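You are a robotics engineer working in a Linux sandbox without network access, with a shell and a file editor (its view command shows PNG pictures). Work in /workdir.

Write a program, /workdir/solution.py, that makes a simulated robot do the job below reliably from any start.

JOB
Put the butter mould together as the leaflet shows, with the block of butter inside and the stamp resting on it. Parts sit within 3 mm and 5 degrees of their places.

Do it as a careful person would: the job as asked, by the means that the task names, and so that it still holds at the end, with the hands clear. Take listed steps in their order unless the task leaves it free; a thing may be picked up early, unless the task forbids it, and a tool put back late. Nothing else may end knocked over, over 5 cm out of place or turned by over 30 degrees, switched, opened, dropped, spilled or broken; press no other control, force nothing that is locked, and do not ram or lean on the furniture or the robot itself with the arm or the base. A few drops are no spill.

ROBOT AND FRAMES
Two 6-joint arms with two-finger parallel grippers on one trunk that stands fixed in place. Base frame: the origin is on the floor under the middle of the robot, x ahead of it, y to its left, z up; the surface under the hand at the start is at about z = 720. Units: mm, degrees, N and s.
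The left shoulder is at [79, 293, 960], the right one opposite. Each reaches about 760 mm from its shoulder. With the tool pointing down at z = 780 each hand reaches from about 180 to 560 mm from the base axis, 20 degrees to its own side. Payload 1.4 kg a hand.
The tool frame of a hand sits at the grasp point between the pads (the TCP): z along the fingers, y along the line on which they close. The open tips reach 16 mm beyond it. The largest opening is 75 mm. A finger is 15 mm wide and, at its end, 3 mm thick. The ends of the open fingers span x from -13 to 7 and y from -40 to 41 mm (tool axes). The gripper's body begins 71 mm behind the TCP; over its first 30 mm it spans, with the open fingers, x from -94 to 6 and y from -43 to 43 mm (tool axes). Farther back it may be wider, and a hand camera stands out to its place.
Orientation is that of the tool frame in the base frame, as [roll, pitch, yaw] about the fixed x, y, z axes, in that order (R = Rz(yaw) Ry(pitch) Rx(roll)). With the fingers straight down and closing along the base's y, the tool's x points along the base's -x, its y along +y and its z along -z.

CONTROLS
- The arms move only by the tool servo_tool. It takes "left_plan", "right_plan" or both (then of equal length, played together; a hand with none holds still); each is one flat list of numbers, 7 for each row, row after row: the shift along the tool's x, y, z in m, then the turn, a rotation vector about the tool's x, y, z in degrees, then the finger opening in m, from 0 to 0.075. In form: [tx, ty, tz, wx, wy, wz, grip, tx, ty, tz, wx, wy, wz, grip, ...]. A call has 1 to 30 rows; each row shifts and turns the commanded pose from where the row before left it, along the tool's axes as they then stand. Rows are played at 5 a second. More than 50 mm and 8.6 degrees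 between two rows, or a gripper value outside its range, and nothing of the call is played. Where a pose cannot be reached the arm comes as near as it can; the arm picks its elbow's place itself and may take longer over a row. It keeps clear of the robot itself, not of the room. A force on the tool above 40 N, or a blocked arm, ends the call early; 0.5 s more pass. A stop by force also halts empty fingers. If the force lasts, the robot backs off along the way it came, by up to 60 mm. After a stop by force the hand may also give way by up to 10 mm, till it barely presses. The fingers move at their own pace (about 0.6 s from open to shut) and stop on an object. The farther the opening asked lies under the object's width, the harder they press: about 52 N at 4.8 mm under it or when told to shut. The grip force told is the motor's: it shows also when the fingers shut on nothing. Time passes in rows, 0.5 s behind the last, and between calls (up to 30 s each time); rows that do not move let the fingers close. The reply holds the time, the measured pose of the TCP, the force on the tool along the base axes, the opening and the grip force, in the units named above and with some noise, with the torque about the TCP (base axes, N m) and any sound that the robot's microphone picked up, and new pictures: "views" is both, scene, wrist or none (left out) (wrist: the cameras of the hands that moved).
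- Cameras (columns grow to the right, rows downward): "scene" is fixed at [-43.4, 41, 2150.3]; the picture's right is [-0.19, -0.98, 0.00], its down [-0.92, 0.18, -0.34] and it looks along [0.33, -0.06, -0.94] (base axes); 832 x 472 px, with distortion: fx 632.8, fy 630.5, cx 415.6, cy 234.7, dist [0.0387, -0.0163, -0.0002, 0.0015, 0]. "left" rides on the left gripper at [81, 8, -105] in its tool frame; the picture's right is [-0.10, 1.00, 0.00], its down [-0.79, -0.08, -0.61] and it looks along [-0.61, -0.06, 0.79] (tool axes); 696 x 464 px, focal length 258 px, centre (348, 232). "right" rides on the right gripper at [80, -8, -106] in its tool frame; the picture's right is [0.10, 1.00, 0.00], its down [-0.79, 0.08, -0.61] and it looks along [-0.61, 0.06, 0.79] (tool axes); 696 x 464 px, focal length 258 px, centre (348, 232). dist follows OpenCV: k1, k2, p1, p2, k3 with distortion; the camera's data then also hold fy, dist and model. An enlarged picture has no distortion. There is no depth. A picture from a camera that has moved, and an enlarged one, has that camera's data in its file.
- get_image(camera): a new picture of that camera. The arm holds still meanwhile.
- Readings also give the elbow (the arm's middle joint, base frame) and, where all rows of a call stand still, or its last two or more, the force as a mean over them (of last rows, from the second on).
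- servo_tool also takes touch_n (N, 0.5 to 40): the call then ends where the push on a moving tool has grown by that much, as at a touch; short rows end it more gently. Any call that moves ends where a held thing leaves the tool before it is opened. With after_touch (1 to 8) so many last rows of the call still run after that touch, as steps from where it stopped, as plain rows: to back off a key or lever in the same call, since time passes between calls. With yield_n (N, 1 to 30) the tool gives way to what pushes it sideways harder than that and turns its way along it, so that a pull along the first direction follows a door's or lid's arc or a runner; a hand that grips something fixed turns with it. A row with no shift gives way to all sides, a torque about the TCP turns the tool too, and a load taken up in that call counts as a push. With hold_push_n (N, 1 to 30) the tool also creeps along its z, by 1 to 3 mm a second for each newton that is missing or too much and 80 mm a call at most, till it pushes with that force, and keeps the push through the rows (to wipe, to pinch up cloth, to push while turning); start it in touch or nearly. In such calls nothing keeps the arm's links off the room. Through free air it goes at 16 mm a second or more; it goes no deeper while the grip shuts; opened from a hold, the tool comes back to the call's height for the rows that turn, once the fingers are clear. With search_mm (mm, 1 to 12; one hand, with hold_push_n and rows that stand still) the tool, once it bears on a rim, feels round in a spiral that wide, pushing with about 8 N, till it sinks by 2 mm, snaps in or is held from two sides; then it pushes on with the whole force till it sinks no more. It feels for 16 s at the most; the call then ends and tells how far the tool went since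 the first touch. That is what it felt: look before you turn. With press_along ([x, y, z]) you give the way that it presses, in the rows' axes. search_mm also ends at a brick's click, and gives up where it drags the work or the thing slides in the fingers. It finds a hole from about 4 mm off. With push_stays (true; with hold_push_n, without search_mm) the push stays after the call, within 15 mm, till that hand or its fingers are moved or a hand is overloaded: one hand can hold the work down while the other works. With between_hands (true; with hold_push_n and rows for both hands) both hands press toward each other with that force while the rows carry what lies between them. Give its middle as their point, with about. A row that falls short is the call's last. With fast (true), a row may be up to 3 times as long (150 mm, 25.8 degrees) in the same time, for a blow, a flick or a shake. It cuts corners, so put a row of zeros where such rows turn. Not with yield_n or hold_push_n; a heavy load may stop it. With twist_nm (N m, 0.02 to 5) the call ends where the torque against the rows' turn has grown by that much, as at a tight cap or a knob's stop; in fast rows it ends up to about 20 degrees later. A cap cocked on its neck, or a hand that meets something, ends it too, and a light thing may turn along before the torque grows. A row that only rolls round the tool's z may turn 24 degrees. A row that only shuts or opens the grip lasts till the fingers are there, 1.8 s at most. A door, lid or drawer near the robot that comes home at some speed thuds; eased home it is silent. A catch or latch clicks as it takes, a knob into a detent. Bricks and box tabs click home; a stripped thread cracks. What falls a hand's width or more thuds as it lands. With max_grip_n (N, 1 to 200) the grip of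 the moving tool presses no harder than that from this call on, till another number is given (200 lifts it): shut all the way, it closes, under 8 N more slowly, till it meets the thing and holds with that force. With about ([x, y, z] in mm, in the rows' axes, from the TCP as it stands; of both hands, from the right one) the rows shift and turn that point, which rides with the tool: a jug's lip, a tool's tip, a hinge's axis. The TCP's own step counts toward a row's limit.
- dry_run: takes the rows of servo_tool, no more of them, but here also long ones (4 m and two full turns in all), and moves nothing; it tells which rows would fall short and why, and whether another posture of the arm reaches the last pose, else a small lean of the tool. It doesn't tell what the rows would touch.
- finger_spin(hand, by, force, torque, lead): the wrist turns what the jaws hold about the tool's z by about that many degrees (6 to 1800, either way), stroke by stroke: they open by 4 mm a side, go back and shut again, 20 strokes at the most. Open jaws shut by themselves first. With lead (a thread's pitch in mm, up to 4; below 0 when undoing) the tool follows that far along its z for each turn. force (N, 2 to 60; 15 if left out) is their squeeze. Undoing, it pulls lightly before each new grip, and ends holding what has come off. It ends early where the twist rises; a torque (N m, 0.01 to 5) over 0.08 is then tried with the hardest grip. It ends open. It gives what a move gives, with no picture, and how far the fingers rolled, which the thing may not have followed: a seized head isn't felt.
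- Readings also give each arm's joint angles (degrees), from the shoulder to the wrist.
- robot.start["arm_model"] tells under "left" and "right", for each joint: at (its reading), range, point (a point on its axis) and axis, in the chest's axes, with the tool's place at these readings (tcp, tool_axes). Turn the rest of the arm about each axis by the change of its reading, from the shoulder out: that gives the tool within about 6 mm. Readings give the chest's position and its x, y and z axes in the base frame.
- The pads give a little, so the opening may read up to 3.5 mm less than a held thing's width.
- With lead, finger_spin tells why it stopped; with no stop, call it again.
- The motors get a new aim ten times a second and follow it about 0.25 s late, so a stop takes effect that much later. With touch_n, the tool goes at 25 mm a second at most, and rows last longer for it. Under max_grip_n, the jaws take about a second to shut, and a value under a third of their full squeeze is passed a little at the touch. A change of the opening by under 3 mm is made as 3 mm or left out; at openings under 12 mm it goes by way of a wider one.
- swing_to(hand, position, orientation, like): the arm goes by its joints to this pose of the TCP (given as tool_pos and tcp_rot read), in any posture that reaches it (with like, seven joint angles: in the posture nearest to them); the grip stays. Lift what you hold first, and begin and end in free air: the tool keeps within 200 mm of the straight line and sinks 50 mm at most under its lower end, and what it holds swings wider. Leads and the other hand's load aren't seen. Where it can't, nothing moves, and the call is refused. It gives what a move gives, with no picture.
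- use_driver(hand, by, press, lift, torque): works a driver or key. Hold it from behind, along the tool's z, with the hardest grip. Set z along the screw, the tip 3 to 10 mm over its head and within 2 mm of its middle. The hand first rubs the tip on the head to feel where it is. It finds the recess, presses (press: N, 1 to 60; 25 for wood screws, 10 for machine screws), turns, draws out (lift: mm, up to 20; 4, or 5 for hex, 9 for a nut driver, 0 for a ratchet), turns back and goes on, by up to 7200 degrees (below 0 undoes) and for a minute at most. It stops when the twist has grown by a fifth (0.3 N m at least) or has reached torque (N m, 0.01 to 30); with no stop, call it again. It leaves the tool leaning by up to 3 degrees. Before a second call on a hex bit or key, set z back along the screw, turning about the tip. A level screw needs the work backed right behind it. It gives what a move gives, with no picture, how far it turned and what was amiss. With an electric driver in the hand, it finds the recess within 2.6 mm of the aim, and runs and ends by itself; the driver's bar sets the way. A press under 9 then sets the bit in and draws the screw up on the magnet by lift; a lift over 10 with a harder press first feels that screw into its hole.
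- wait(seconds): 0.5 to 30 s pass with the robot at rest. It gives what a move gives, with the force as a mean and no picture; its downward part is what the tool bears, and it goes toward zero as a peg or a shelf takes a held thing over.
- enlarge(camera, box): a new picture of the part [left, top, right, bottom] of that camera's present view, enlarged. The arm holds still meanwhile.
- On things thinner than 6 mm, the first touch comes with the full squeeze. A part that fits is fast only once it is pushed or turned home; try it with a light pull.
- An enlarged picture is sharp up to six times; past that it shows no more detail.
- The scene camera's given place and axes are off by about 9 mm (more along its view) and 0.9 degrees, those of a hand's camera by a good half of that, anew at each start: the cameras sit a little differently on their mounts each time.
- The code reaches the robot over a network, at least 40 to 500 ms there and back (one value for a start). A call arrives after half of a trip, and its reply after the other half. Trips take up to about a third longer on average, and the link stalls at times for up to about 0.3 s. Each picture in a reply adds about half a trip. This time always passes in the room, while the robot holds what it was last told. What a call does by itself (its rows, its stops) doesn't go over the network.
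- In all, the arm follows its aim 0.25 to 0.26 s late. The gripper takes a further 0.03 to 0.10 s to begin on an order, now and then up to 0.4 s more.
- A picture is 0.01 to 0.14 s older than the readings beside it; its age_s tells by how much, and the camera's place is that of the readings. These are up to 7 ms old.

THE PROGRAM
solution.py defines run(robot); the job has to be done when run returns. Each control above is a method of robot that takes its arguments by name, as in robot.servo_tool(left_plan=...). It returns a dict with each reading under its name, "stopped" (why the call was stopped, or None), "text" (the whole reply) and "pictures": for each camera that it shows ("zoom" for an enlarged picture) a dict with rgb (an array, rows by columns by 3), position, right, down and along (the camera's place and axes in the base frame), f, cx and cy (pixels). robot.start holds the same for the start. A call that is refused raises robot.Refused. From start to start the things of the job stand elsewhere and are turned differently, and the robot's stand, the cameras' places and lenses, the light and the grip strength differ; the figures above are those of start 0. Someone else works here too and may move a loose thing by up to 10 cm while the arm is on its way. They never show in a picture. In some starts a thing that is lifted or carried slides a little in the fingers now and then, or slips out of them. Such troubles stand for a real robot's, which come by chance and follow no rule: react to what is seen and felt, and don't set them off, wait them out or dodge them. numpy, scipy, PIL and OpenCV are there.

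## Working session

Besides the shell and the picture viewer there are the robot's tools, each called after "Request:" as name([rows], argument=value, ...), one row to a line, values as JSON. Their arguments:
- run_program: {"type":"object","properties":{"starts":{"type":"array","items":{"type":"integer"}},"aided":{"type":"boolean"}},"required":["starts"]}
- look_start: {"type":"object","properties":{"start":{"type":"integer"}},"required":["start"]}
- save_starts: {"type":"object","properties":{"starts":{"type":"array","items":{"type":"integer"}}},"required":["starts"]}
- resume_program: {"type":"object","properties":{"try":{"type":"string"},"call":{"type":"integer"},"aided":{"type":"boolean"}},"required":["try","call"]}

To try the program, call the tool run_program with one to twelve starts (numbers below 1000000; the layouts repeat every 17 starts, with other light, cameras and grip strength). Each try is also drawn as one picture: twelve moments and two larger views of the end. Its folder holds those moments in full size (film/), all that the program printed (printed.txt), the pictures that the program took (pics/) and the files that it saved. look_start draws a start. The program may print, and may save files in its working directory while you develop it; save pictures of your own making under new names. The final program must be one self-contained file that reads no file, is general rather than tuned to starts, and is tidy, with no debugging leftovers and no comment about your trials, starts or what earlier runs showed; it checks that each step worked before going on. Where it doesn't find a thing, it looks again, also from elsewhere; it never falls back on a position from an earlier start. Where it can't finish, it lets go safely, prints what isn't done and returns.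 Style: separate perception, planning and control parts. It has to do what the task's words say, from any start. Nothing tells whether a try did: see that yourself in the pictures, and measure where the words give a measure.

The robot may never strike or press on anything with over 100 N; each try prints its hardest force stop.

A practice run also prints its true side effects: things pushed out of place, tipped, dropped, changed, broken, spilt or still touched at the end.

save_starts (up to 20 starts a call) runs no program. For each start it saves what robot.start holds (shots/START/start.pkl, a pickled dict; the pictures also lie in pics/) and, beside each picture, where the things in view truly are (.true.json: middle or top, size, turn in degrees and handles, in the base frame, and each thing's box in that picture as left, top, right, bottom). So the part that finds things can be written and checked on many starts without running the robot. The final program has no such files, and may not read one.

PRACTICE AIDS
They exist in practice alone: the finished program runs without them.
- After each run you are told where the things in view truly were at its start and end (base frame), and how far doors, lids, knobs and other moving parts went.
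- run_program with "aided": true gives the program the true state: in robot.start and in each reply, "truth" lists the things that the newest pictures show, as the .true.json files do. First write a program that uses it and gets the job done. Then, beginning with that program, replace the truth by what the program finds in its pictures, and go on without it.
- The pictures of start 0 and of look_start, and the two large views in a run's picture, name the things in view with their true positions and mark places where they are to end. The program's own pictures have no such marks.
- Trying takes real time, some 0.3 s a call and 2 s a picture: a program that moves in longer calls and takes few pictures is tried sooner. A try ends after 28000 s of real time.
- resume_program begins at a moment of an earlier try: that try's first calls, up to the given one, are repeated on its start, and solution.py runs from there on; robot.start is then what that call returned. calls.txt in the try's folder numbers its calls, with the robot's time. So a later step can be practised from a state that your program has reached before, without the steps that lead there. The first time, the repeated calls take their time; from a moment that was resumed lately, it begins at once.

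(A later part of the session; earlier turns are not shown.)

```bash
cd /workdir && cat src/30_fit.py src/35_detect.py
```

```text
# ----------------------------------------------------------------------------
# Perception
# ----------------------------------------------------------------------------

class Link:
    """An uncertain transform. Chains of links place the cameras and the parts."""

    def __init__(self, value):
        self.value, self.slots = value, None

    def matrix(self):
        return self.value

    def basis(self):
        """The twist, in the link's own frame, for a unit change of each parameter."""
        return np.eye(6)

    def moved(self, value, change):
        return value @ from_twist(change)


def chain_pose(chain):
    return functools.reduce(np.matmul, (link.matrix() for link in chain))


class Belief:
    """The joint uncertainty of all links (an error-state Kalman filter)."""

    def __init__(self):
        self.links, self.covariance = [], np.zeros((0, 0))

    def add(self, link, spread):
        link.slots = slice(6 * len(self.links), 6 * len(self.links) + 6)
        self.links.append(link)
        self.covariance = np.pad(self.covariance, (0, 6))
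        self.loosen(link, spread)
        return link

    def loosen(self, link, spread, axes=np.eye(4)):
        root = adjoint(axes) * np.asarray(spread, float)
        self.covariance[link.slots, link.slots] += root @ root.T

    def reset(self, link, value):
        link.value = value
        self.covariance[link.slots, :] = self.covariance[:, link.slots] = 0

    def save(self):
        return [link.value for link in self.links], self.covariance.copy()

    def restore(self, saved, change=None):
        self.covariance = saved[1].copy()
        for link, value in zip(self.links, saved[0]):
            link.value = value if change is None else link.moved(value, change[link.slots])

    def jacobian(self, chain):
        """How the end of a chain twists (robot's frame) with every parameter."""
        result, frame = np.zeros((6, len(self.covariance))), np.eye(4)
        for link in chain:
            frame = frame @ link.matrix()
            result[:, link.slots] += adjoint(frame) @ link.basis()
        return result

    def spread(self, chain, other):
        """The standard deviations of one chain's end against another's, in its own frame."""
        relative = adjoint(inverse(chain_pose(chain))) @ (self.jacobian(chain) - self.jacobian(other))
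        return np.sqrt(np.diag(relative @ self.covariance @ relative.T))

    def sighted(self, chain, camera, spread):
        """Notes that a chain's end lies within `spread` mm of the camera's sight line to where it is believed to be."""
        origin = chain_pose(chain)[:3, 3]
        ray = origin - chain_pose(camera)[:3, 3]
        relative = adjoint(shift(*-origin))[:3] @ (self.jacobian(chain) - self.jacobian(camera))
        rows = (np.eye(3) - np.outer(ray, ray) / (ray @ ray)) @ relative
        shared = rows @ self.covariance
        self.covariance = self.covariance - shared.T @ np.linalg.solve(shared @ rows.T + spread ** 2 * np.eye(3), shared)


class Body:
    """A shape at the end of a chain of links."""

    def __init__(self, name, shape, link):
        self.name, self.shape, self.link, self.parent = name, shape, link, None

    @property
    def chain(self):
        return (self.parent.chain if self.parent else []) + [self.link]

    @property
    def pose(self):
        return chain_pose(self.chain)


class View:
    """An undistorted picture, taken by the camera at the end of a chain."""

    def __init__(self, camera, picture, chain):
        self.camera, self.chain, rgb = camera, chain, np.ascontiguousarray(picture["rgb"])
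        self.focal = np.array([picture["f"], picture.get("fy", picture["f"])], float)
        self.centre = np.array([picture["cx"], picture["cy"]], float) - 0.5
        if np.any(picture.get("dist", 0)):
            matrix = np.vstack([np.c_[np.diag(self.focal), self.centre], (0, 0, 1)])
            rgb = cv2.undistort(rgb, matrix, np.array(picture["dist"], float))
        self.size = np.array(rgb.shape[1::-1])
        self.image = cv2.GaussianBlur(rgb.astype(np.float32), (0, 0), 0.7)

    @property
    def pose(self):
        return chain_pose(self.chain)

    def pixels(self, in_camera):
        return in_camera[..., :2] / np.maximum(in_camera[..., 2:], 1) * self.focal + self.centre

    def project(self, points):
        return self.pixels(apply(inverse(self.pose), points))

    def shows(self, pixels, margin=0):
        return ((pixels >= margin) & (pixels <= self.size - 1 - margin)).all(axis=-1)

    def colours(self, pixels):
        pixels = pixels.astype(np.float32)
        return cv2.remap(self.image, pixels[..., 0], pixels[..., 1], cv2.INTER_LINEAR, borderMode=cv2.BORDER_REPLICATE)


def hidden(points, eye, solids):
    """Which points are behind one of the solids, each a pose and its boxes."""
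    result = np.zeros(len(points), bool)
    for frame, boxes in solids:
        local = inverse(frame)
        ends, start = apply(local, points), apply(local, eye)
        hull = np.array([[boxes[:, 0].min(axis=0), boxes[:, 1].max(axis=0)]])
        suspects = np.flatnonzero(~result & rays_blocked(hull, start, ends))
        if len(suspects):
            result[suspects] = rays_blocked(boxes, start, ends[suspects])
    return result


class EdgeSamples:
    """The visible edge points of some bodies, and how they move across their edges in a picture."""

    def __init__(self, belief, view, bodies, solids):
        camera, camera_jacobian = view.pose, belief.jacobian(view.chain)
        parts = [self._of_body(view, camera, body, solids, belief.jacobian(body.chain) - camera_jacobian)
                 for body in bodies]
        self.owner = np.concatenate([np.full(len(part[0]), i) for i, part in enumerate(parts)])
        self.pixel, self.normal, self.jacobian, self.outline, self.noise = map(np.concatenate, zip(*parts))

    @staticmethod
    def _of_body(view, camera, body, solids, twist_jacobian):
        shape, frame, eye = body.shape, body.pose, camera[:3, 3]
        to_camera = inverse(camera) @ frame
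        index, points, outline = shape.edges_from(apply(inverse(frame), eye))
        outward = (shape.face_a + shape.face_b)[index]
        keep = view.shows(view.pixels(apply(to_camera, points)), 3) & (outline | (shape.radius == 0))
        keep[keep] = ~hidden(apply(frame, (shape.points[index] + 0.05 * outward)[keep]), eye, solids)
        index, points, outline, outward = index[keep], points[keep], outline[keep], outward[keep]
        seen = apply(to_camera, points)
        pixel = view.pixels(seen)
        tangent = view.pixels(apply(to_camera, points + 0.1 * shape.along[index])) - pixel
        normal = tangent[:, ::-1] * (1, -1) / (np.linalg.norm(tangent, axis=1, keepdims=True) + 1e-9)
        beside = view.pixels(apply(to_camera, points + 0.1 * outward)) - pixel
        normal *= np.where((beside * normal).sum(1) < 0, -1, 1)[:, None]
        slope = normal * view.focal / seen[:, 2:]
        gradient = np.c_[slope, -(slope * seen[:, :2]).sum(1) / seen[:, 2]]
        by_twist = np.c_[gradient, np.radians(np.cross(seen, gradient))]
        # The samples of one edge share its error, so each counts for less the more there are.
        shared = 0.15 ** 2 + ((0.08 + 0.1 * shape.radius) * view.focal[0] / seen[:, 2]) ** 2
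        noise = 0.4 ** 2 + shared * np.bincount(shape.edge[index], minlength=1)[shape.edge[index]]
        return pixel, normal, by_twist @ adjoint(inverse(camera)) @ twist_jacobian, outline, noise

    def peaks(self, view, reach, step):
        """Strengths and exact offsets of the picture's edges on a line across each sample."""
        offsets = step * np.arange(-math.ceil(reach / step) - 2, math.ceil(reach / step) + 3)
        line = self.pixel[:, None] + offsets[None, :, None] * self.normal[:, None]
        tangent = self.normal[:, None, ::-1] * (1, -1)
        profile = sum(view.colours(line + t * tangent) for t in (-1.5, 0, 1.5)) / 3
        contrast = np.linalg.norm(profile[:, 2:] - profile[:, :-2], axis=2) / (2 * step)
        before, here, after = contrast[:, :-2], contrast[:, 1:-1], contrast[:, 2:]
        is_peak = (here > before) & (here >= after) & view.shows(line[:, 2:-2], 1)
        strength = is_peak * np.clip((here / (25 + profile[:, 2:-2].mean(axis=2)) - 0.015) / 0.06, 0, 1)
        exact = offsets[2:-2] + is_peak * step * 0.5 * (before - after) / np.minimum(before - 2 * here + after, -1e-9)
        return strength.astype(np.float32), exact.astype(np.float32)


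def search_edges(samples, view, root, rng):
    """Tries many shifts that the belief allows and lets each slide to the nearest edges; gives the best."""
    left, scale, right = np.linalg.svd(samples.jacobian @ root, full_matrices=False)
    count = len(samples.pixel)
    rank = int(np.clip((scale > 0.3 * math.sqrt(count)).sum(), 1, 12))
    motion = (left[:, :rank] * scale[:rank]).astype(np.float32)
    typical = np.percentile(np.linalg.norm(motion, axis=1), 70)
    strength, exact = samples.peaks(view, np.clip(3 * typical + 4, 6, 150), 1.0)
    strength *= np.where(samples.outline, 1.0, 0.6)[:, None].astype(np.float32)
    middle, rows = strength.shape[1] // 2, np.arange(count)
    products = (motion[:, :, None] * motion[:, None, :]).reshape(count, -1)
    guesses = rng.normal(size=(int(np.clip(60 * typical, 40, 900)), rank)).astype(np.float32)
    guesses[0] = 0
    evidence = min(0.3, 60 / count)
    for width in np.geomspace(max(1.2, 0.3 * typical), 1.2, 5):
        kernel = np.exp(-0.5 * (np.arange(-math.ceil(3 * width), math.ceil(3 * width) + 1) / width) ** 2)[None]
        mass, moment = (cv2.filter2D(a, -1, kernel, borderType=cv2.BORDER_CONSTANT) for a in (strength, strength * exact))
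        target, trust = moment / np.maximum(mass, 1e-4), mass / (mass + 0.3)
        for _ in range(3):
            cells = np.clip(np.rint(guesses @ motion.T).astype(int) + middle, 0, 2 * middle)
            weights = trust[rows, cells] * (evidence / width ** 2)
            normal = (weights @ products).reshape(-1, rank, rank) + np.eye(rank)
            guesses = np.linalg.solve(normal, ((weights * target[rows, cells]) @ motion)[..., None])[..., 0].astype(np.float32)
        cells = np.clip(np.rint(guesses @ motion.T).astype(int) + middle, 0, 2 * middle)
        score = 2 * evidence * trust[rows, cells].sum(axis=1) - 0.5 * (guesses ** 2).sum(axis=1)
        guesses = guesses[np.argsort(-score)[:max(20, len(guesses) // 2)]]
    return guesses[0] @ right[:rank]


def fit_edges(belief, view, bodies, solids, rng):
    """Updates the belief so that the bodies' edges lie on the picture's.

    Returns, for each body, the share of its visible edges that the picture bears out, and their number of samples.
    """
    prior = belief.save()
    values, vectors = np.linalg.eigh(belief.covariance)
    root = vectors * np.sqrt(np.maximum(values, 0))
    change = np.zeros(len(root))
    for stage, reach in enumerate((None, 5, 3, 2, 1.5)):
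        samples = EdgeSamples(belief, view, bodies, solids())
        if len(samples.pixel) < 12:
            belief.restore(prior)
            return [(0.0, 0)] * len(bodies)
        if reach is None:
            change = search_edges(samples, view, root, rng)
        else:
            strength, exact = samples.peaks(view, reach, 0.5)
            best = (strength * np.exp(-0.5 * (exact / (0.6 * reach)) ** 2)).argmax(axis=1)
            strength, offset = (a[np.arange(len(best)), best] for a in (strength, exact))
            motion, step = samples.jacobian @ root, np.zeros(len(root))
            for _ in range(3):
                miss = offset - motion @ step
                weights = strength / samples.noise / (1 + (miss / (0.3 * reach)) ** 2) ** 2
                information = (motion.T * weights) @ motion + np.eye(len(root))
                step = np.linalg.solve(information, motion.T @ (weights * offset) - change)
            change = change + step
        belief.restore(prior, root @ change)
    belief.covariance = root @ np.linalg.solve(information, root.T)
    borne_out = (strength > 0.15) & (np.abs(offset - motion @ step) < 1.0)
    counts = np.where(samples.outline, 1.0, 0.3 + 0.7 * borne_out)
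    owned = [samples.owner == i for i in range(len(bodies))]
    return [(borne_out[own].sum() / max(counts[own].sum(), 1), int(own.sum())) for own in owned]



def edge_evidence(belief, view, body, solids):
    """How many more of a body's visible edge samples the picture bears out than not."""
    samples = EdgeSamples(belief, view, [body], solids)
    if len(samples.pixel) == 0:
        return 0
    strength, exact = samples.peaks(view, 1.5, 0.5)
    return (2 * ((strength > 0.15) & (np.abs(exact) < 1.5)).any(axis=1) - 1).sum()
class ColourMaps:
    """How well each pixel of a view fits each material, from 0 to 1."""

    TO_FEATURES = np.array([[0.2, 0.25, 0.05], [1, -1, 0], [0, 0.8, -0.8]], np.float32).T

    def __init__(self, view, solids):
        self.view = view
        gain = np.float32(TABLE_COLOUR / self._table_colour(solids))
        features = (view.image * gain) @ self.TO_FEATURES
        fits = [self._likelihood(features, material, 255 * gain) for material in MATERIALS]
        rivals = [np.max(fits[1:], axis=0)] + [fits[0]] * (len(fits) - 1)
        maps = [fit / (fit + rival + 4e-4) for fit, rival in zip(fits, rivals)]
        self.plain = self.maps = np.pad(maps, ((0, 0), (1, 1), (1, 1)), constant_values=0.3)

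    def _table_colour(self, solids):
        points = np.array(list(itertools.product(range(300, 650, 8), range(-450, 350, 8), [TABLE + 1])))
        pixels = self.view.project(points)
        bare = self.view.shows(pixels) & ~hidden(points, self.view.pose[:3, 3], solids)
        return np.median(self.view.colours(pixels[bare][None])[0], axis=0) if bare.sum() > 50 else np.array(TABLE_COLOUR)

    def _likelihood(self, features, material, brightest):
        shades, nearest = np.minimum(np.float32(material.shades), brightest) @ self.TO_FEATURES, np.float32(np.inf)
        for light, dark in zip(shades, shades[1:]):
            offset, step = features - light, dark - light
            offset -= np.clip(offset @ step / (step @ step + 1), 0, 1)[..., None] * step
            nearest = np.minimum(nearest, np.einsum("...i,...i", offset, offset))
        return (1 + nearest / (8 * material.scatter ** 2)) ** -5 / material.scatter ** 2

    def discount(self, solids):
        """Lets the pixels that known solids cover count for less."""
        covered = np.zeros(self.plain.shape[1:], np.uint8)
        for frame, boxes in solids:
            for corners in apply(inverse(self.view.pose) @ frame, box_corners(boxes)):
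                if corners[:, 2].min() > 20:
                    cv2.fillConvexPoly(covered, cv2.convexHull(np.int32(self.view.pixels(corners) + 1.5)), 1)
        self.maps = self.plain * np.float32(1 - 0.5 * covered)
        self.maps[0, covered > 0] = 0.6

    def cells(self, places, points):
        pixels = self.view.pixels(apply(inverse(self.view.pose) @ places, points))
        return tuple(np.moveaxis(np.clip(pixels + 1.5, 0, self.view.size + 1).astype(np.int32), -1, 0)[::-1])


class Template:
    """Groups of points of one material each: in some things that stand together (kind, pose), and round them.

    Round them the table should show, and their own material should not.
    """

    def __init__(self, members, rng):
        def within(boxes, count):
            picks = np.array(boxes)[rng.integers(len(boxes), size=count)]
            return rng.uniform(picks[:, 0], picks[:, 1])

        groups = []
        for kind, place in members:
            shape = kind.shape
            inset = (shape.points - 4 * (shape.face_a + shape.face_b))[shape.convex]
            groups.append((kind.material, apply(place, np.vstack([rng.choice(inset, 45), within(shape.boxes, 25)]))))
            if kind.marks:
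                groups.append((kind.marks[0], apply(place, within(kind.marks[1], 30))))
        corners = np.vstack([apply(place, kind.shape.corners) for kind, place in members])
        ground = within([(corners.min(axis=0) - 18, corners.max(axis=0) + 18)], 3000) * (1, 1, 0)
        gaps = np.min([box_distance(kind.shape.solid, apply(inverse(place), ground)) for kind, place in members], axis=0)
        ring = ground[(gaps > 7) & (gaps < 16)]
        groups += [(TABLE_TOP, ring[:40]), (groups[0][0], ring[40:80])]
        self.points = np.vstack([points for _, points in groups])
        self.materials = np.array([MATERIALS.index(material) for material, points in groups for _ in points])
        self.groups = np.repeat(np.eye(len(groups)), [len(points) for _, points in groups], axis=0)
        self.weights = np.r_[np.full(len(groups) - 2, 0.65 / (len(groups) - 2)), 0.12, 0.23]
        self.inside, self.unwanted = ~self.groups[:, -2:].any(axis=1), self.groups[:, -1]

    def _score(self, values, picks):
        """The groups' mean fits, multiplied so that each of them has to be there."""
        groups, values = self.groups[picks], np.abs(self.unwanted[picks] - values)
        return np.exp(np.log((values @ groups + 0.6) / (groups.sum(axis=0) + 1)) @ self.weights)

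    def likely_places(self, colours, rng):
        """Where on the table the things may be: pairs of a score and a pose."""
        def scores(guesses, picks=slice(None)):
            places = shift(guesses[..., 0], guesses[..., 1], TABLE) @ turn("z", guesses[..., 2])
            return self._score(colours.maps[(self.materials[picks], *colours.cells(places, self.points[picks]))], picks)

        grid = np.stack(np.meshgrid(np.arange(100, 1000, 12.0), np.arange(-800, 700, 12.0), 0), axis=-1).reshape(-1, 3)
        grid[:, 2] = rng.uniform(0, 360, len(grid))
        grid = grid[np.argsort(-scores(grid, self.inside))[:1200], None] + np.outer(np.arange(0, 360, 15), (0, 0, 1))
        grid, seeds = grid.reshape(-1, 3), np.zeros((0, 3))
        for guess in grid[np.argsort(-scores(grid, slice(None, None, 2)))[:3000]]:
            if len(seeds) < 24 and (np.abs((guess - seeds + 180) % 360 - 180) > (30, 30, 25)).any(axis=1).all():
                seeds = np.vstack([seeds, guess])
        for step in (10, 8, 6, 4, 3, 2):
            guesses = seeds[:, None] + step * np.vstack([np.zeros(3), rng.normal(size=(60, 3))])
            seeds = guesses[np.arange(len(seeds)), scores(guesses).argmax(axis=1)]
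        return [(score, shift(x, y, TABLE) @ turn("z", yaw)) for score, (x, y, yaw) in zip(scores(seeds), seeds)]

    def match(self, colours, place, own, others):
        """The score at one place, from the points that no solid hides; None if most are out of sight."""
        view, points = colours.view, apply(place, self.points) + (0, 0, 1)
        eye, inside = view.pose[:3, 3], self.inside
        seen = view.shows(view.project(points)) & ~hidden(points, eye, others) & (inside | ~hidden(points, eye, own))
        if seen[inside].mean() < 0.5:
            return None
        return self._score(colours.plain[(self.materials[seen], *colours.cells(place, self.points[seen]))], seen)
```

```bash
cd /workdir && cat src/40_world.py
```

```text
class JointLink(Link):
    """An arm. Its value is how far the true joint angles lie from the readings."""

    def __init__(self, linkage, reading):
        super().__init__(np.zeros(6))
        self.linkage, self.reading = linkage, reading

    def matrix(self):
        return self.linkage.forward(self.reading + self.value)

    def basis(self):
        return self.linkage.jacobian(self.reading + self.value)

    def moved(self, value, change):
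        return value + change


class Hand(Body):
    """What is believed about one arm and its fingers."""

    def __init__(self, side, link):
        super().__init__(side, None, link)
        self.linkage, self.width = link.linkage, FULL_OPENING

    @property
    def joints(self):
        return self.link.reading + self.link.value

    def solids(self, with_camera=True):
        *links, _, tool = self.linkage.frames(self.joints)
        gripper = finger_boxes(self.width) + HAND_BODY + (HAND_CAMERA if with_camera else [])
        return [(frame, link[None]) for frame, link in zip(links, ARM_LINKS)] + [(tool, np.array(gripper))]


# How freely a thing can shift (mm) and turn (degrees) where it is.
LYING = np.array([1, 1, 0.05, 0.02, 0.02, 0.6])
LEANING = np.array([1, 1, 1, 1.5, 1.5, 1])
RACKED = np.array([1.5, 0.6, 0.15, 0.8, 0.15, 0.4])


class Thing(Body):
    """A thing of the job. Its parent is the hand, rack or base that bears it; None for the table."""

    def __init__(self, kind, link):
        super().__init__(kind.name, kind.shape, link)
        self.kind, self.freedom, self.lost, self.seat = kind, LYING, True, None

    @property
    def root(self):
        return self.parent if isinstance(self.parent, Thing) else self

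    @property
    def solid(self):
        return self.pose, self.shape.solid

    @property
    def corners(self):
        return apply(self.pose, self.shape.corners)

    @property
    def pivot(self):
        """The axes, in its own frame, to which its freedom refers."""
        if isinstance(self.parent, Hand):
            return inverse(self.link.value) @ shift(*PAD)
        return np.eye(4) if self.parent else pose(self.link.value[:3, :3].T)


def lying_pose(kind, place):
    """The pose on the table into which a thing sinks from a pose just over it."""
    rest = max(kind.rests, key=lambda rest: (place @ inverse(rest))[2, 2])
    level = place @ inverse(rest)
    return shift(level[0, 3], level[1, 3], TABLE) @ turn("z", heading(level)) @ rest


def camera_pose(picture):
    left, _, right = np.linalg.svd(np.array([picture["right"], picture["down"], picture["along"]], float).T)
    return pose(left @ right, picture["position"])


class World:
    """Where the things, the hands and the cameras are believed to be."""

    JOINT_ERROR = np.array([0.8, 1.2, 1.5, 2.2, 2.2, 2.2])
    GOOD_FIT, SURE_FIT, CLEAR_FIT, PLAIN_FIT = 0.5, 0.68, 0.75, 0.82
    FINEST_PIXEL = 0.28

    def __init__(self, robot, arms):
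        self.robot, self.belief, self.rng = robot, Belief(), np.random.default_rng(0)
        pictures = robot.start["pictures"]
        chains = {"scene": [self.belief.add(Link(camera_pose(pictures["scene"])), (8, 8, 16, 1, 1, 1))]}
        self.hands, self.things, self.ground = {}, [], np.zeros((0, 3))
        for side, arm in arms.items():
            link = self.belief.add(JointLink(arm.linkage, arm.joints), self.JOINT_ERROR)
            mount = Link(inverse(link.matrix()) @ camera_pose(pictures[side]))
            self.hands[side], chains[side] = Hand(side, link), [link, self.belief.add(mount, (4, 4, 7, 0.4, 0.4, 0.4))]
        self.cameras = {name: View(name, pictures[name], chain) for name, chain in chains.items()}
        for kind in (BASE, LONG_RACK, SHORT_RACK, HOOP, LEAFLET, BUTTER, STAMP, SLAB):
            thing = self._add(kind)
            if kind in RACKS:
                board, spacing = RACKS[kind]
                for sign in (1, -1):
                    self.put(self._add(board), thing, shift(0, sign * spacing, RACK_FLOOR), RACKED, 1.5)
        self.base = self.all(BASE)[0]

    # What is where

    def _add(self, kind):
        self.things.append(Thing(kind, self.belief.add(Link(np.eye(4)), np.zeros(6))))
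        return self.things[-1]

    def all(self, kind):
        return [thing for thing in self.things if thing.kind is kind]

    def known(self):
        return [thing for thing in self.things if not thing.root.lost]

    def lost(self):
        return [thing for thing in self.things if thing.lost]

    def borne_by(self, body):
        return [thing for thing in self.things if thing.parent is body]

    def held(self):
        return next((thing for thing in self.things if isinstance(thing.parent, Hand)), None)

    def known_near(self, thing):
        """The other things that can show in a close picture of one."""
        return [one for one in self.known() if one is not thing and np.linalg.norm((one.pose - thing.pose)[:3, 3]) < 180]

    def family(self, thing):
        """A thing with what it stands in, and whatever else stands in that."""
        return [thing.root] + self.borne_by(thing.root)

    def loose_parts(self):
        """The parts that are not in their seats, in the order of the steps."""
        return [part for kind in STEPS for part in self.all(kind) if part.seat is None]

    def open_seats(self, kind):
        taken = [part.seat for part in self.all(kind)]
        return [index for index, seat in enumerate(kind.fit.seats) if not any(a is b for a in seat for b in taken)]

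    def solids(self, without=()):
        return [thing.solid for thing in self.known() if thing not in without]

    def occluders(self, camera, without=()):
        return self.solids(without) + [solid for side, hand in self.hands.items() for solid in hand.solids(side != camera)]

    def put(self, thing, parent, place, freedom, doubt=1.0):
        """Notes that a thing now lies at about `place` in its parent's frame."""
        thing.parent, thing.freedom, thing.lost, thing.seat = parent, np.asarray(freedom), False, None
        thing.shape = thing.kind.shape
        if thing.kind.soft and isinstance(parent, Hand):
            thing.shape = thing.shape.squeezed(np.abs(place[1, :3]).argmax(), parent.width)
        self.belief.reset(thing.link, place)
        self.loosen(thing, doubt)

    def put_in_seat(self, part, seat):
        self.put(part, self.base, seat, part.kind.fit.slack)
        part.seat = seat

    def lose(self, thing):
        thing.parent, thing.lost, thing.seat = None, True, None

    def loosen(self, thing, factor):
        self.belief.loosen(thing.link, factor * thing.freedom, thing.pivot)

    def jostle(self, thing, factor):
        """Allows for a thing having been pushed about, along with what is seated in it."""
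        self.loosen(thing.root, factor)
        for member in self.borne_by(thing.root):
            if member.seat is None:
                self.loosen(member, 0.5)
            else:
                self.put_in_seat(member, member.seat)

    def follow_arm(self, arm, strained):
        """Takes an arm's new readings; the joints' errors change with its posture and its load."""
        hand = self.hands[arm.side]
        travel = np.abs(arm.joints - hand.link.reading)
        if travel.max() > 0.15:
            share = 0.1 + 0.1 * strained + 0.004 * (travel + travel.max())
            self.belief.loosen(hand.link, self.JOINT_ERROR * np.minimum(share, 0.6))
        hand.link.reading, hand.width = arm.joints, arm.width

    def note_ground(self):
        """Remembers where things have stood: between those places the table is known to be."""
        corners = np.vstack([self.ground] + [thing.corners for thing in self.known() if thing.parent is None])
        self.ground = corners[corners[:, 2] < TABLE + 15]

    # Pictures

    def whole_view(self, camera):
        return View(camera, self.robot.get_image(camera=camera)["pictures"][camera], self.cameras[camera].chain)

    def close_view(self, camera, points, margin):
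        """A new view, enlarged on some points with `margin` mm round them; None if they are out of sight."""
        whole = self.cameras[camera]
        seen = apply(inverse(whole.pose), points)
        pixels, pixel_size = whole.pixels(seen), max(np.median(seen[:, 2]), 50) / whole.focal[0]
        pad = 4 + margin / pixel_size
        low, high = np.maximum(pixels.min(axis=0) - pad, 0), np.minimum(pixels.max(axis=0) + pad, whole.size)
        if (high - low).min() < 8 or seen[:, 2].max() < 50:
            return None
        size = np.maximum(high - low, whole.size * np.clip(self.FINEST_PIXEL / pixel_size, 1 / 6, 1))
        low = np.clip((low + high - size) / 2, 0, whole.size - size)
        reply = self.robot.enlarge(camera=camera, box=[int(edge) for edge in np.r_[low, low + size]])
        return View(camera, reply["pictures"]["zoom"], whole.chain)

    def calibrate(self, view):
        """Finds how a hand's camera sits on its mount, from the fingers that it sees."""
        hand, prior = self.hands[view.camera], self.belief.save()
        fingers = Body("fingers", FingerOutline(hand.width), hand.link)
        (share, _), = fit_edges(self.belief, view, [fingers], list, self.rng)
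        if share < self.SURE_FIT:
            self.belief.restore(prior)
        self.belief.loosen(view.chain[1], (0.3, 0.3, 0.4, 0.1, 0.1, 0.1))
        return share >= self.SURE_FIT

    def _fit_once(self, view, things):
        supports, prior = {}, self.belief.save()
        while things:
            results = fit_edges(self.belief, view, things, lambda: self.occluders(view.camera), self.rng)
            supports.update({thing: share if count >= 15 else None for thing, (share, count) in zip(things, results)})
            good = [thing for thing in things if supports[thing] is None or supports[thing] >= self.GOOD_FIT]
            if len(good) == len(things):
                break
            self.belief.restore(prior)
            things = good
        return supports

    def fit(self, view, things):
        """Fits things to a view. Gives each one's support, or None where too little of it is in sight.

        Things that fit badly get a second chance with more freedom.
        """
        self.belief.loosen(view.chain[-1], (0.05, 0.05, 0.05, 0.02, 0.02, 0.02))
        prior = self.belief.save()
        supports = self._fit_once(view, things)
        doubtful = [thing for thing in things if supports[thing] is not None and supports[thing] < self.SURE_FIT]
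        if doubtful:
            first = self.belief.save()
            self.belief.restore(prior)
            for thing in doubtful:
                self.loosen(thing, 5)
            if view.camera in self.hands:
                self.belief.loosen(view.chain[0], 0.3 * self.JOINT_ERROR)
            second = self._fit_once(view, things)
            gains = {thing: (second[thing] or 0) - support for thing, support in supports.items() if support is not None}
            if sum(gains.values()) > 0.15 and any((second[thing] or 0) > self.SURE_FIT for thing in doubtful):
                return second
            self.belief.restore(first)
        return supports

    def look(self, camera, things, focus=None):
        """Takes a close picture of some things and brings the belief up to date with it."""
        doubt = max(self.belief.spread(thing.chain, self.cameras[camera].chain)[:3].max() for thing in things)
        focus = np.vstack([thing.corners for thing in things]) if focus is None else focus
        view = self.close_view(camera, focus, 8 + 2 * doubt)
        if view is None:
            return dict.fromkeys(things)
        supports = self.fit(view, things)
        for thing in things:
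            free = thing.seat is None and not isinstance(thing.parent, Hand)
            if thing.kind is SIDE_BOARD and free and (supports[thing] or 0) > self.GOOD_FIT:
                self._check_grooves(view, thing)
        return supports

    def _check_grooves(self, view, board):
        """Turns a side board's model round if the picture shows the grooves on its other face."""
        place, evidence = board.link.value, []
        for board.link.value in (place @ turn("z", 180), place):
            evidence.append(edge_evidence(self.belief, view, board, self.occluders(view.camera)))
        if evidence[0] > evidence[1] + 8:
            self.put(board, board.parent, place @ turn("z", 180), board.freedom)

    # Searching

    def colour_views(self, cameras):
        return [ColourMaps(self.whole_view(camera), self.occluders(camera)) for camera in cameras]

    def _candidates(self, thing, pictures):
        """What the colours of some pictures suggest for a lost thing, the best first: picture, template, rest, pose."""
        ranked, distinct = [], []
        for colours in pictures:
            colours.discount(self.occluders(colours.view.camera))
        for rest in thing.kind.rests:
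            template = Template([(thing.kind, rest)] + [(one.kind, one.link.value) for one in self.borne_by(thing)], self.rng)
            ranked += [(score - 0.05 * (rest is not thing.kind.rests[0]), (colours, template, rest, place @ rest))
                       for colours in pictures for score, place in template.likely_places(colours, self.rng) if score > 0.5]
        for _, candidate in sorted(ranked, key=lambda pair: -pair[0]):
            outline = apply(candidate[-1], thing.shape.corners)
            if all(np.linalg.norm(outline[:, None] - seen, axis=2).min(axis=1).max() > 15
                   for seen, other in distinct if other[0] is candidate[0]):
                distinct.append((outline, candidate))
        return [candidate for _, candidate in distinct]

    def _try_place(self, thing, candidate, freedom, pictures):
        """Fits a thing to all pictures, beginning at a candidate; tells how well edges and colours bear it out."""
        (source, template, rest, place), family, ratings = candidate, self.family(thing), []
        self.put(thing, None, place, freedom, 5)
        self.belief.loosen(thing.link, (80, 80, 0, 0, 0, 4), thing.pivot)
        self.belief.sighted(thing.chain, source.view.chain, 5 + np.ptp(thing.shape.corners) / 60)
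        for colours in sorted(pictures, key=lambda picture: picture is not source):
            shares = [share for share in self._fit_once(colours.view, family).values() if share is not None]
            match = template.match(colours, thing.pose @ inverse(rest), [member.solid for member in family],
                                   self.occluders(colours.view.camera, family))
            if shares and match is not None:
                ratings.append(math.sqrt(np.mean(shares) * match))
            if not ratings or ratings[0] < self.GOOD_FIT:
                return 0.0
        room = clearance(placed_balls(thing.pose, thing.shape.balls), self.solids(family))
        return (sum(ratings) + 0.5 * self.SURE_FIT) / (len(ratings) + 0.5) if room > -6 else 0.0

    def find(self, thing, pictures, least=SURE_FIT):
        """Looks for a lost thing in pictures of one moment, and checks the find on a close one."""
        may_lean = thing.kind is BUTTER or thing.kind is LEAFLET
        freedoms = (LEANING,) if may_lean else (LYING, LEANING) if thing.kind.fit else (LYING,)
        prior, trials = self.belief.save(), []
        for freedom, candidate in itertools.product(freedoms, self._candidates(thing, pictures)[:6]):
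            rating = self._try_place(thing, candidate, freedom, pictures)
            trials.append((rating, candidate[0].view.camera, freedom, self.belief.save()))
            self.belief.restore(prior)
            if rating > self.PLAIN_FIT:
                break
        for rating, camera, thing.freedom, state in sorted(trials, key=lambda trial: -trial[0])[:2]:
            self.belief.restore(state)
            if rating > least and (self.look(camera, self.family(thing))[thing] or 0) > self.GOOD_FIT:
                return True
        self.belief.restore(prior)
        self.lose(thing)
        return False

    def survey(self):
        """Finds what it can. The scene camera's plain finds serve to line the hands' cameras up with it."""
        scene, *others = pictures = self.colour_views(self.cameras)
        for thing in self.lost():
            if thing.kind in (BASE, HOOP, *RACKS):
                self.find(thing, [scene], self.CLEAR_FIT)
        for colours in others:
            self.fit(colours.view, self.known())
        for thing in self.lost():
            self.find(thing, pictures)
        return pictures
```

```bash
cd /workdir && cat src/60_routes.py src/62_plan.py src/70_arm.py
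```

```text
# ----------------------------------------------------------------------------
# Planning
# ----------------------------------------------------------------------------

# An idle arm waits at its post, from where its camera watches the work. From the lookouts it searches.
POST = np.array([-33.5, 6, 97.5, 78, 65, -31.5])
LOOKOUTS = np.array([(10, 15, 92, 70, 90, 0), (45, 15, 92, 70, 90, 0), (25, 40, 55, 60, 90, 0), (-15, 15, 92, 70, 90, 0.0)])
TABLE_SOLID = (np.eye(4), np.array([box(4000, 4000, (0, TABLE))]))
TRUNK_SOLID = (np.eye(4), np.array([box((-250, 130), 330, (0, 1500)), box((-20, 120), (240, 360), (0, 1010)),
                                    box((-20, 120), (-360, -240), (0, 1010))]))


def other(side):
    return "left" if side == "right" else "right"


class Router:
    """Finds ways for an arm through the room. It works in true joint angles and moves nothing."""

    def __init__(self, world):
        self.world = world

    def within_reach(self, side, tools, spare=2.0):
        """The joint angles for some tool poses, or the nearest that the arm can take."""
        linkage = self.world.hands[side].linkage
        return np.clip(linkage.inverse(tools, spare), linkage.LOW, linkage.HIGH)

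    def _balls(self, side, tools):
        """Balls that fill a hand and its load."""
        hand = self.world.hands[side]
        loads = [placed_balls(tools @ load.link.value, load.shape.balls) for load in self.world.borne_by(hand)]
        return np.concatenate([hand_balls(tools, hand.width)] + loads, axis=-2)

    def gaps(self, side, joints):
        """The room round an arm and its load in some postures."""
        hand = self.world.hands[side]
        *links, _, tools = hand.linkage.frames(joints)
        balls = self._balls(side, tools)
        whole = np.concatenate([balls] + [placed_balls(*pair) for pair in zip(links, LINK_BALLS)], axis=-2)
        return np.min([clearance(balls, [TRUNK_SOLID]), clearance(whole, self.world.hands[other(side)].solids(), 85) - 25,
                       clearance(whole, [TABLE_SOLID] + self.world.solids(self.world.borne_by(hand)))], axis=0)

    def _is_clear(self, side, path):
        """Whether a path keeps its distance; it may begin and end close to things."""
        joints = np.vstack([np.linspace(a, b, 2 + int(np.abs(b - a).max() / 2)) for a, b in zip(path, path[1:])])
        gaps, points = self.gaps(side, joints), self.world.hands[side].linkage.forward(joints)[:, :3, 3]
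        needed = [gaps[end] - 2 + 0.25 * np.linalg.norm(points - points[end], axis=1) for end in (0, -1)]
        return bool((gaps >= np.minimum(np.minimum(*needed), 25)).all())

    def route(self, side, goal):
        """Joint targets that lead to `goal` over everything on the table, or None."""
        hand, rng = self.world.hands[side], self.world.rng
        if self.gaps(side, goal) < 2:
            return None
        ends = hand.linkage.forward([hand.joints, goal])
        balls = self._balls(side, ends)
        lowest = (balls[..., 2] - balls[..., 3]).min(axis=1) - TABLE
        detours = [list(self.within_reach(side, shift(z=np.maximum(height - lowest, 0)) @ ends, 8.0))
                   for height in (90, 115, 145, 190, 250)]
        for _ in range(40):
            first, last = detours[rng.integers(1, 5)]
            middle = (first + last) / 2 + rng.normal(size=6) * (10, 15, 20, 20, 20, 10)
            detours.append([first, np.clip(middle, hand.linkage.LOW + 3, hand.linkage.HIGH - 3), last])
        return next((vias + [goal] for vias in detours if self._is_clear(side, [hand.joints] + vias + [goal])), None)
# The ways in which one hand can hold a thing: the tool's pose on it before and after the fingers shut.
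Holds = collections.namedtuple("Holds", "taken held width cost")
# A thing's move by one hand to a seat (in the base's frame) or else to a place on the table.
Carry = collections.namedtuple("Carry", "cost thing side taken held width seat place", defaults=[None] * 7)
NO_WAY = Carry(np.inf)


def cheapest(carries):
    return min(carries, key=lambda carry: carry.cost, default=NO_WAY)


def penalty(margin, least, ample):
    """Nothing for an ample margin, 4 for the least that will do, and no way below it."""
    return np.where(margin < least, np.inf, 4 * (np.maximum(ample - margin, 0) / (ample - least)) ** 2)


def reach_cost(linkage, tools, rise):
    """How near its limits an arm is at some poses, and `rise` mm above them."""
    return penalty(np.minimum(*(linkage.margin(linkage.inverse(shift(z=z) @ tools)) for z in (0, rise))), 4, 24)


def offset(place, home):
    """How far (mm) and by how many degrees one place lies off another."""
    twist = to_twist(inverse(home) @ place)
    return np.array([np.linalg.norm(twist[:3]), np.linalg.norm(twist[3:])])


def slide_path(start, end):
    return np.array([between(start, end, fraction) for fraction in np.linspace(0, 1, 7)[1:]])


def hover(tool, share=1.0):
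    """The pose from which a hand comes down to a grasp, or one that is a share of the way there."""
    return shift(z=30 * share) @ tool @ shift(z=-45 * share)


def release_opening(width):
    return np.minimum(width + 9, FULL_OPENING)


@functools.cache
def seat_costs(kind, index):
    """How cramped the hand is in the mould with each grasp: an array for each pose of one seat."""
    fit = kind.fit
    earlier = [(seat[0], step.shape.solid) for step in STEPS[:STEPS.index(kind)] for seat in step.fit.seats]
    others = [(seat[0], kind.shape.solid) for seat in fit.seats if seat is not fit.seats[index]]
    mould = [(np.eye(4), BASE.shape.solid)] + earlier + others
    return [penalty(clearance(hand_balls(shift(z=fit.drop) @ seat @ kind.grasps.tools[:, 0],
                                         release_opening(kind.grasps.width)), mould), 0.5, 5) for seat in fit.seats[index]]


def entry_poses(fit, signs):
    """The poses, against its seat, through which a part goes in with the given corner first."""
    x, y, z, pitch, roll, yaw = np.array(fit.entry, float).T
    corner = np.multiply(signs, fit.corner)
    return (shift(corner[0] + signs[0] * x, corner[1] + signs[1] * y, z) @ turn("z", yaw)
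            @ turn("y", signs[0] * pitch) @ turn("x", -signs[1] * roll) @ shift(*-corner))


class Planner:
    """Chooses what to carry next, how to hold it and where to put it. It moves nothing."""

    LIFT = 26.0                 # how far a thing is lifted straight up
    DETOUR = 9.0                # the cost of an extra carry
    HOPELESS = 30.0             # the cost put on a part that has no way into the mould yet

    def __init__(self, world):
        self.world, self.failed, self.homes = world, [], {}

    def _obstacles(self, without):
        return [TABLE_SOLID, TRUNK_SOLID] + self.world.solids(without)

    # Holding

    def discourage(self, carry):
        """Makes grasps like one that has failed less likely to be chosen again."""
        self.failed.append(carry)

    def _takes(self, thing, mover=None, place=None, without=()):
        """The holds of each hand on a thing: where it lies, or with `mover` (itself or its rack) put at a place."""
        grasps, moving = thing.kind.grasps, [mover] + self.world.borne_by(mover) if mover else []
        change = place @ inverse(mover.pose) if mover else np.eye(4)
        solids = self._obstacles(moving + list(without)) + [(change @ one.pose, one.shape.solid) for one in moving]
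        tools = change @ thing.pose @ grasps.tools
        reach = {side: reach_cost(hand.linkage, tools, self.LIFT) for side, hand in self.world.hands.items()}
        costs = np.add.outer(grasps.cost, ROLL_COSTS[:tools.shape[1]])
        usable = np.nonzero(np.isfinite(np.minimum(*reach.values())))
        openings = np.minimum(grasps.width[usable[0]] + thing.kind.play, FULL_OPENING)
        costs[usable] += penalty(clearance(hand_balls(tools[usable], openings), solids, 6.0), 1, 6)
        costs[usable] += penalty(clearance(hand_balls(hover(tools[usable]), openings), solids, 24.0), 10, 24)
        takes = {}
        for side in reach:
            total = costs + reach[side]
            for carry in self.failed:
                if carry.thing is thing and carry.side == side:
                    total += 2 * np.exp(-3 * ((grasps.tools - carry.taken)[..., :3, :3] ** 2).sum(axis=(2, 3)))
            taken = grasps.tools[np.arange(len(total)), total.argmin(axis=1)]
            takes[side] = Holds(taken, grasps.tools[:, 0], grasps.width, total.min(axis=1))
        return takes

    @staticmethod
    def _present_hold(thing):
        hand, tool = thing.parent, inverse(thing.link.value)[None]
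        return {hand.name: Holds(tool, tool, np.array([hand.width]), np.zeros(1))}

    def _deliver(self, thing, takes, place, rise, cramped, obstacles, room):
        """The best of some holds for bringing a thing down to a pose from `rise` mm above it."""
        carries = []
        for side, holds in takes.items():
            usable = np.flatnonzero(np.isfinite(holds.cost + cramped))
            costs = (holds.cost + cramped)[usable]
            costs = costs + reach_cost(self.world.hands[side].linkage, place @ holds.held[usable], rise)
            order = np.argsort(costs)[:min(10, np.isfinite(costs).sum())]
            balls = hand_balls(place @ holds.held[usable[order]], release_opening(holds.width[usable[order]]))
            costs = costs[order] + penalty(clearance(balls, obstacles, room[1]), *room)
            carries += [Carry(cost, thing, side, holds.taken[i], holds.held[i], holds.width[i])
                        for cost, i in zip(costs, usable[order])]
        return cheapest(carries)

    # Into the mould

    def _to_mould(self, part, takes, seats, base_place):
        fit = part.kind.fit
        obstacles = self._obstacles([part] + self.world.family(self.world.base))
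        return cheapest(self._deliver(part, takes, base_place @ shift(z=fit.drop) @ seat, fit.rim + 6 - fit.drop,
                                      cramped, obstacles, (6.0, 22.0))._replace(seat=seat)
                        for index in seats for seat, cramped in zip(fit.seats[index], seat_costs(part.kind, index)))

    def _straight_in(self, parts):
        """The best first carry of some like parts into the mould, with a thought for the one that then remains."""
        seats, base, options = self.world.open_seats(parts[0].kind), self.world.base.pose, []
        for first in parts:
            takes = self._takes(first)
            later = [(part, self._takes(part, without=[first])) for part in parts if part is not first]
            for seat in seats:
                carry = self._to_mould(first, takes, [seat], base)
                rest = sum(min(self._to_mould(*pair, set(seats) - {seat}, base).cost, self.HOPELESS) for pair in later)
                options.append((carry.cost + 0.9 * rest, carry))
        return min(options, key=lambda option: option[0])[1]

    def entries(self, part, seat):
        """The ways into a seat for a part as it is held: pairs of a cost and poses in the base's frame; the best first."""
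        hand, fit, grip, ways = part.parent, part.kind.fit, inverse(part.link.value), []
        for signs in itertools.product((1, -1), repeat=2):
            poses = seat @ entry_poses(fit, signs)
            tools = self.world.base.pose @ np.array([*poses[:-1], shift(z=fit.drop) @ seat]) @ grip
            room = clearance(hand_balls(tools, hand.width), self._obstacles([part])).min()
            margin = hand.linkage.margin(hand.linkage.inverse(tools)).min()
            lever = np.linalg.norm(np.multiply(signs, fit.corner) - grip[:2, 3])
            ways.append((penalty(margin, -3, 20) + penalty(room, -3, 4) + lever / 60, poses))
        return sorted((way for way in ways if np.isfinite(way[0])), key=lambda way: way[0])

    # Onto the table

    def _free_places(self, thing, places):
        """Those of some places where a thing, with what stands in it, has room on the known part of the table."""
        members = [(np.eye(4), thing.shape)] + [(one.link.value, one.shape) for one in self.world.borne_by(thing)]
        balls = np.vstack([placed_balls(place, shape.balls) for place, shape in members])
        solids, edges = self.world.solids([thing] + self.world.borne_by(thing)), ConvexHull(self.world.ground[:, :2]).equations
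        beyond = apply(places, 0.8 * thing.shape.corners)[..., :2] @ edges[:, :2].T + edges[:, 2]
        places = places[beyond.max(axis=(1, 2)) < 0]
        if thing.kind.fit:
            return places[clearance(placed_balls(places, balls), solids, 25.0) > 20][:500]
        least = min(8, clearance(placed_balls(thing.pose, balls), solids) - 2)
        places = places[clearance(placed_balls(places, balls), solids, 15.0) > least + 4][:400]
        paths = (slide_path(thing.pose, place) for place in places)
        return [path[-1] for path in paths if clearance(placed_balls(path, balls), solids, 10.0).min() > least]

    def _places_round(self, place, spread, count=1500):
        x, y, yaw = self.world.rng.normal(size=(3, count)) * np.c_[list(spread)]
        return shift(place[0, 3] + x, place[1, 3] + y, TABLE) @ turn("z", heading(place) + yaw)

    def _resting_places(self, part):
        places, rests = self._places_round(shift(400), (110, 200, 180), 6000), np.array(part.kind.rests)
        return places @ rests[self.world.rng.integers(-len(rests), len(rests), len(places)).clip(0)]

    def _to_table(self, thing, takes, places, outlook):
        """The best carry of a thing to one of some places, given the cost of what would follow from each."""
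        obstacles, carries, best = self._obstacles([thing] + self.world.borne_by(thing)), [], NO_WAY
        for place in self._free_places(thing, places):
            carry = self._deliver(thing, takes, place, self.LIFT, 0.0, obstacles, (1.0, 8.0))
            effort = offset(place, thing.pose) @ ((1 / 300, 0) if thing.kind.fit else (1 / 50, 1 / 30))
            carries.append(carry._replace(cost=carry.cost + effort, place=place))
        for carry in sorted(carries, key=lambda carry: carry.cost):
            if carry.cost < best.cost:
                best = cheapest([best, carry._replace(cost=carry.cost + outlook(carry.place))])
        return best

    def _slide(self, thing, outlook, home=None):
        places = self._places_round(thing.pose, (65, 65, 25)) if home is None else self._places_round(home, (12, 12, 5), 80)
        return self._to_table(thing, self._takes(thing), places, outlook)

    # What comes next

    def _base_slide(self):
        """A slide of the empty base to where the hands can work on it much better, if there is one."""
        base, parts = self.world.base, [part for kind in STEPS for part in self.world.all(kind)]
        takes = {part: {side: holds._replace(cost=np.minimum(holds.cost, self.DETOUR + 4 + part.kind.grasps.cost))
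                        for side, holds in self._takes(part).items()} for part in parts}

        def outlook(place):
            return sum(min(self.HOPELESS, *(self._to_mould(part, takes[part], [seat], place).cost for part in self.world.all(kind)))
                       for kind in STEPS for seat in range(len(kind.fit.seats)))

        as_it_is = outlook(base.pose)
        slide = self._slide(base, outlook) if as_it_is > 2 * self.DETOUR else NO_WAY
        return slide if slide.cost + self.DETOUR < as_it_is else None

    def _after_moving(self, part, mover, place):
        """What a part's carry into the mould would cost with `mover` put at a place."""
        seats = self.world.open_seats(part.kind)
        return self._to_mould(part, self._takes(part, mover, place), seats, self.world.base.pose).cost

    def _regrasp(self, part, takes):
        """A carry to a place on the table from which a part can be taken anew."""
        return self._to_table(part, takes, self._resting_places(part),
                              lambda place: min(self._after_moving(part, part, place), self.HOPELESS))

    def _towards_mould(self, parts):
        """A carry into the mould; where that is hard, a slide of the part's rack or a new start from the table."""
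        direct, detours = self._straight_in(parts), []
        if direct.cost < self.DETOUR + 2:
            return direct
        for part in parts:
            detours.append(self._regrasp(part, self._takes(part)))
            if part.root.kind in RACKS:
                detours.append(self._slide(part.root, functools.partial(self._after_moving, part, part.root)))
        detour = cheapest(detours)
        if direct.cost <= detour.cost + self.DETOUR / 2:
            return direct
        if detour.thing.kind in RACKS:
            self.homes.setdefault(detour.thing, detour.thing.pose)
        return detour

    def _homeward(self):
        """A slide that puts a rack back where it stood, if one is off its place."""
        for rack, home in self.homes.items():
            if (offset(rack.pose, home) > (30, 18)).any():
                return self._slide(rack, lambda place: offset(place, home) @ (1 / 3, 1 / 2), home)
        return None

    def next_carry(self):
        """The next carry towards the finished job; None when nothing is left to do."""
        parts = self.world.loose_parts()
        if not parts:
            return self._homeward()
        slide = None if self.world.borne_by(self.world.base) else self._base_slide()
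        return slide or self._towards_mould([part for part in parts if part.kind is parts[0].kind])

    def onward(self, part, may_seat):
        """Where to take a part that is still in a hand: to a seat if it may and can go there, else to the table."""
        seats = [seat for index in self.world.open_seats(part.kind) for seat in part.kind.fit.seats[index]]
        ways = [Carry(cost, part, part.parent.name, seat=seat) for seat in seats for cost, _ in self.entries(part, seat)]
        return cheapest(ways) if ways and may_seat else self._regrasp(part, self._present_hold(part))
# ----------------------------------------------------------------------------
# Control
# ----------------------------------------------------------------------------

class Arm:
    """Drives one arm by its joints, leading each by as much as its friction holds it back."""

    FRICTION = np.array([0.42, 1.7, 1.1, 0.9, 0.85, 0.75])
    LEAST_STEP = np.array([0.04, 0.12, 0.12, 0.12, 0.08, 0.15])

    def __init__(self, robot, side):
        self.robot, self.side, self.linkage = robot, side, Linkage(side)
        self.read(robot.start)
        self.aim, self.adrift, self.opening = self.joints.copy(), True, FULL_OPENING
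        self.droop, self.doubt, self.direction = np.zeros(6), np.ones(6), np.zeros(6)

    def read(self, reply):
        """Takes the readings of a reply; the tool's pose sharpens the rounded joint angles."""
        joints = np.delete(reply[f"{self.side}_joint angles"], 2)
        rotation = Rotation.from_euler("xyz", reply[f"{self.side}_tcp_rot"], degrees=True).as_matrix()
        miss = to_twist(inverse(self.linkage.forward(joints)) @ pose(rotation, reply[f"{self.side}_tool_pos"]))
        weights = np.array([0.3, 0.3, 0.3, 1, 1, 1])
        system = np.vstack([self.linkage.jacobian(joints) * weights[:, None], np.eye(6)])
        self.joints = joints + np.linalg.lstsq(system, np.r_[miss * weights, np.zeros(6)], rcond=None)[0]
        self.width, self.reply = reply[f"{self.side}_grip_width"], reply

    def _steps(self, start, end, speed):
        """Aims from `start` to `end`, a row apart."""
        count = 1
        while True:
            aims = np.linspace(start, end, count + 1)
            tools = self.linkage.forward(aims)
            longest = max(np.linalg.norm(np.diff(tools[:, :3, 3], axis=0), axis=1).max() / speed,
                          np.abs(end - start).max() / count / max(0.2 * speed, 1.0),
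                          np.linalg.norm(to_twist(inverse(tools[0]) @ tools[1])[3:]) / 7.5)
            if longest <= 1:
                return list(aims[1:])
            count = max(count + 1, math.ceil(count * longest))

    def _play(self, aims, **options):
        """Sends the aims as rows; tells whether all of them were played."""
        for first in range(0, len(aims), 30):
            batch = aims[first:first + 30]
            tools = self.linkage.forward([self.aim] + batch)
            rows = [np.r_[to_twist(step) * (1e-3, 1e-3, 1e-3, 1, 1, 1), self.opening * 1e-3]
                    for step in inverse(tools[:-1]) @ tools[1:]]
            self.read(self.robot.servo_tool(**{f"{self.side}_plan": np.ravel(rows).tolist()}, **options))
            self.aim = batch[-1]
            if self.reply["stopped"] or any("out of reach" in key for key in self.reply):
                self.aim, self.adrift = self.joints - self.droop, True
                self.doubt, self.direction = np.ones(6), np.zeros(6)
                return False
        return True

    def follow(self, path, speed=30.0, free=True, **options):
        """Moves through joint targets at `speed` mm a row. A free move teaches the joints' droop."""
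        aims, here, moved, direction = [self.aim], self.joints, np.zeros(6), self.direction
        for target in np.clip(path, self.linkage.LOW + 1, self.linkage.HIGH - 1.5):
            moving = np.abs(target - here) > self.LEAST_STEP
            moved = np.where(moving, np.where(moved * (target - here) > 0, moved, 0) + target - here, moved)
            turning, direction = moving & (np.sign(moved) != direction), np.where(moving, np.sign(moved), direction)
            lead = direction * self.FRICTION - self.droop
            if turning.any():
                aims += self._steps(aims[-1], np.where(turning, here + lead - 0.3 * direction, aims[-1]), 45)
            aims += self._steps(aims[-1], np.where(moving, target + lead, aims[-1]), speed)
            here = np.where(moving, target, here)
        self.doubt += (0.02 * np.abs(here - self.joints).max()) ** 2 + 0.01
        self.direction, done = direction, self._play(aims[1:] + aims[-1:], **options)
        if done and free:
            gain = np.where(np.abs(moved) > 0.4, self.doubt / (self.doubt + 0.1), 0)
            self.droop = self.droop + gain * np.clip(self.joints - here, -2, 2)
            self.doubt *= 1 - gain
        return done

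    def relax(self):
        """Stops pushing against whatever the tool bears on."""
        self.direction = np.zeros(6)
        return self._play(self._steps(self.aim, self.joints - self.droop, 6))

    def anchor(self):
        """Sends the aim as an absolute pose; at the start and after a stop the robot's own may differ from it."""
        tool = self.linkage.forward(self.aim)
        angles = Rotation.from_matrix(tool[:3, :3]).as_euler("xyz", degrees=True)
        self.read(self.robot.swing_to(hand=self.side, position=tool[:3, 3].tolist(), orientation=angles.tolist(),
                                      like=np.insert(self.aim, 2, 0).tolist()))
        self.adrift, self.droop, self.doubt, self.direction = False, self.joints - self.aim, np.ones(6), np.zeros(6)

    def grip(self, opening, force):
        """Sets the fingers, and waits until they have come to rest."""
        self.opening = opening
        for _ in range(4):
            before = self.width
            self._play([self.aim] * 3, max_grip_n=force)
            if abs(self.width - opening) < 1.5 or abs(self.width - before) < 1.0:
                return
```

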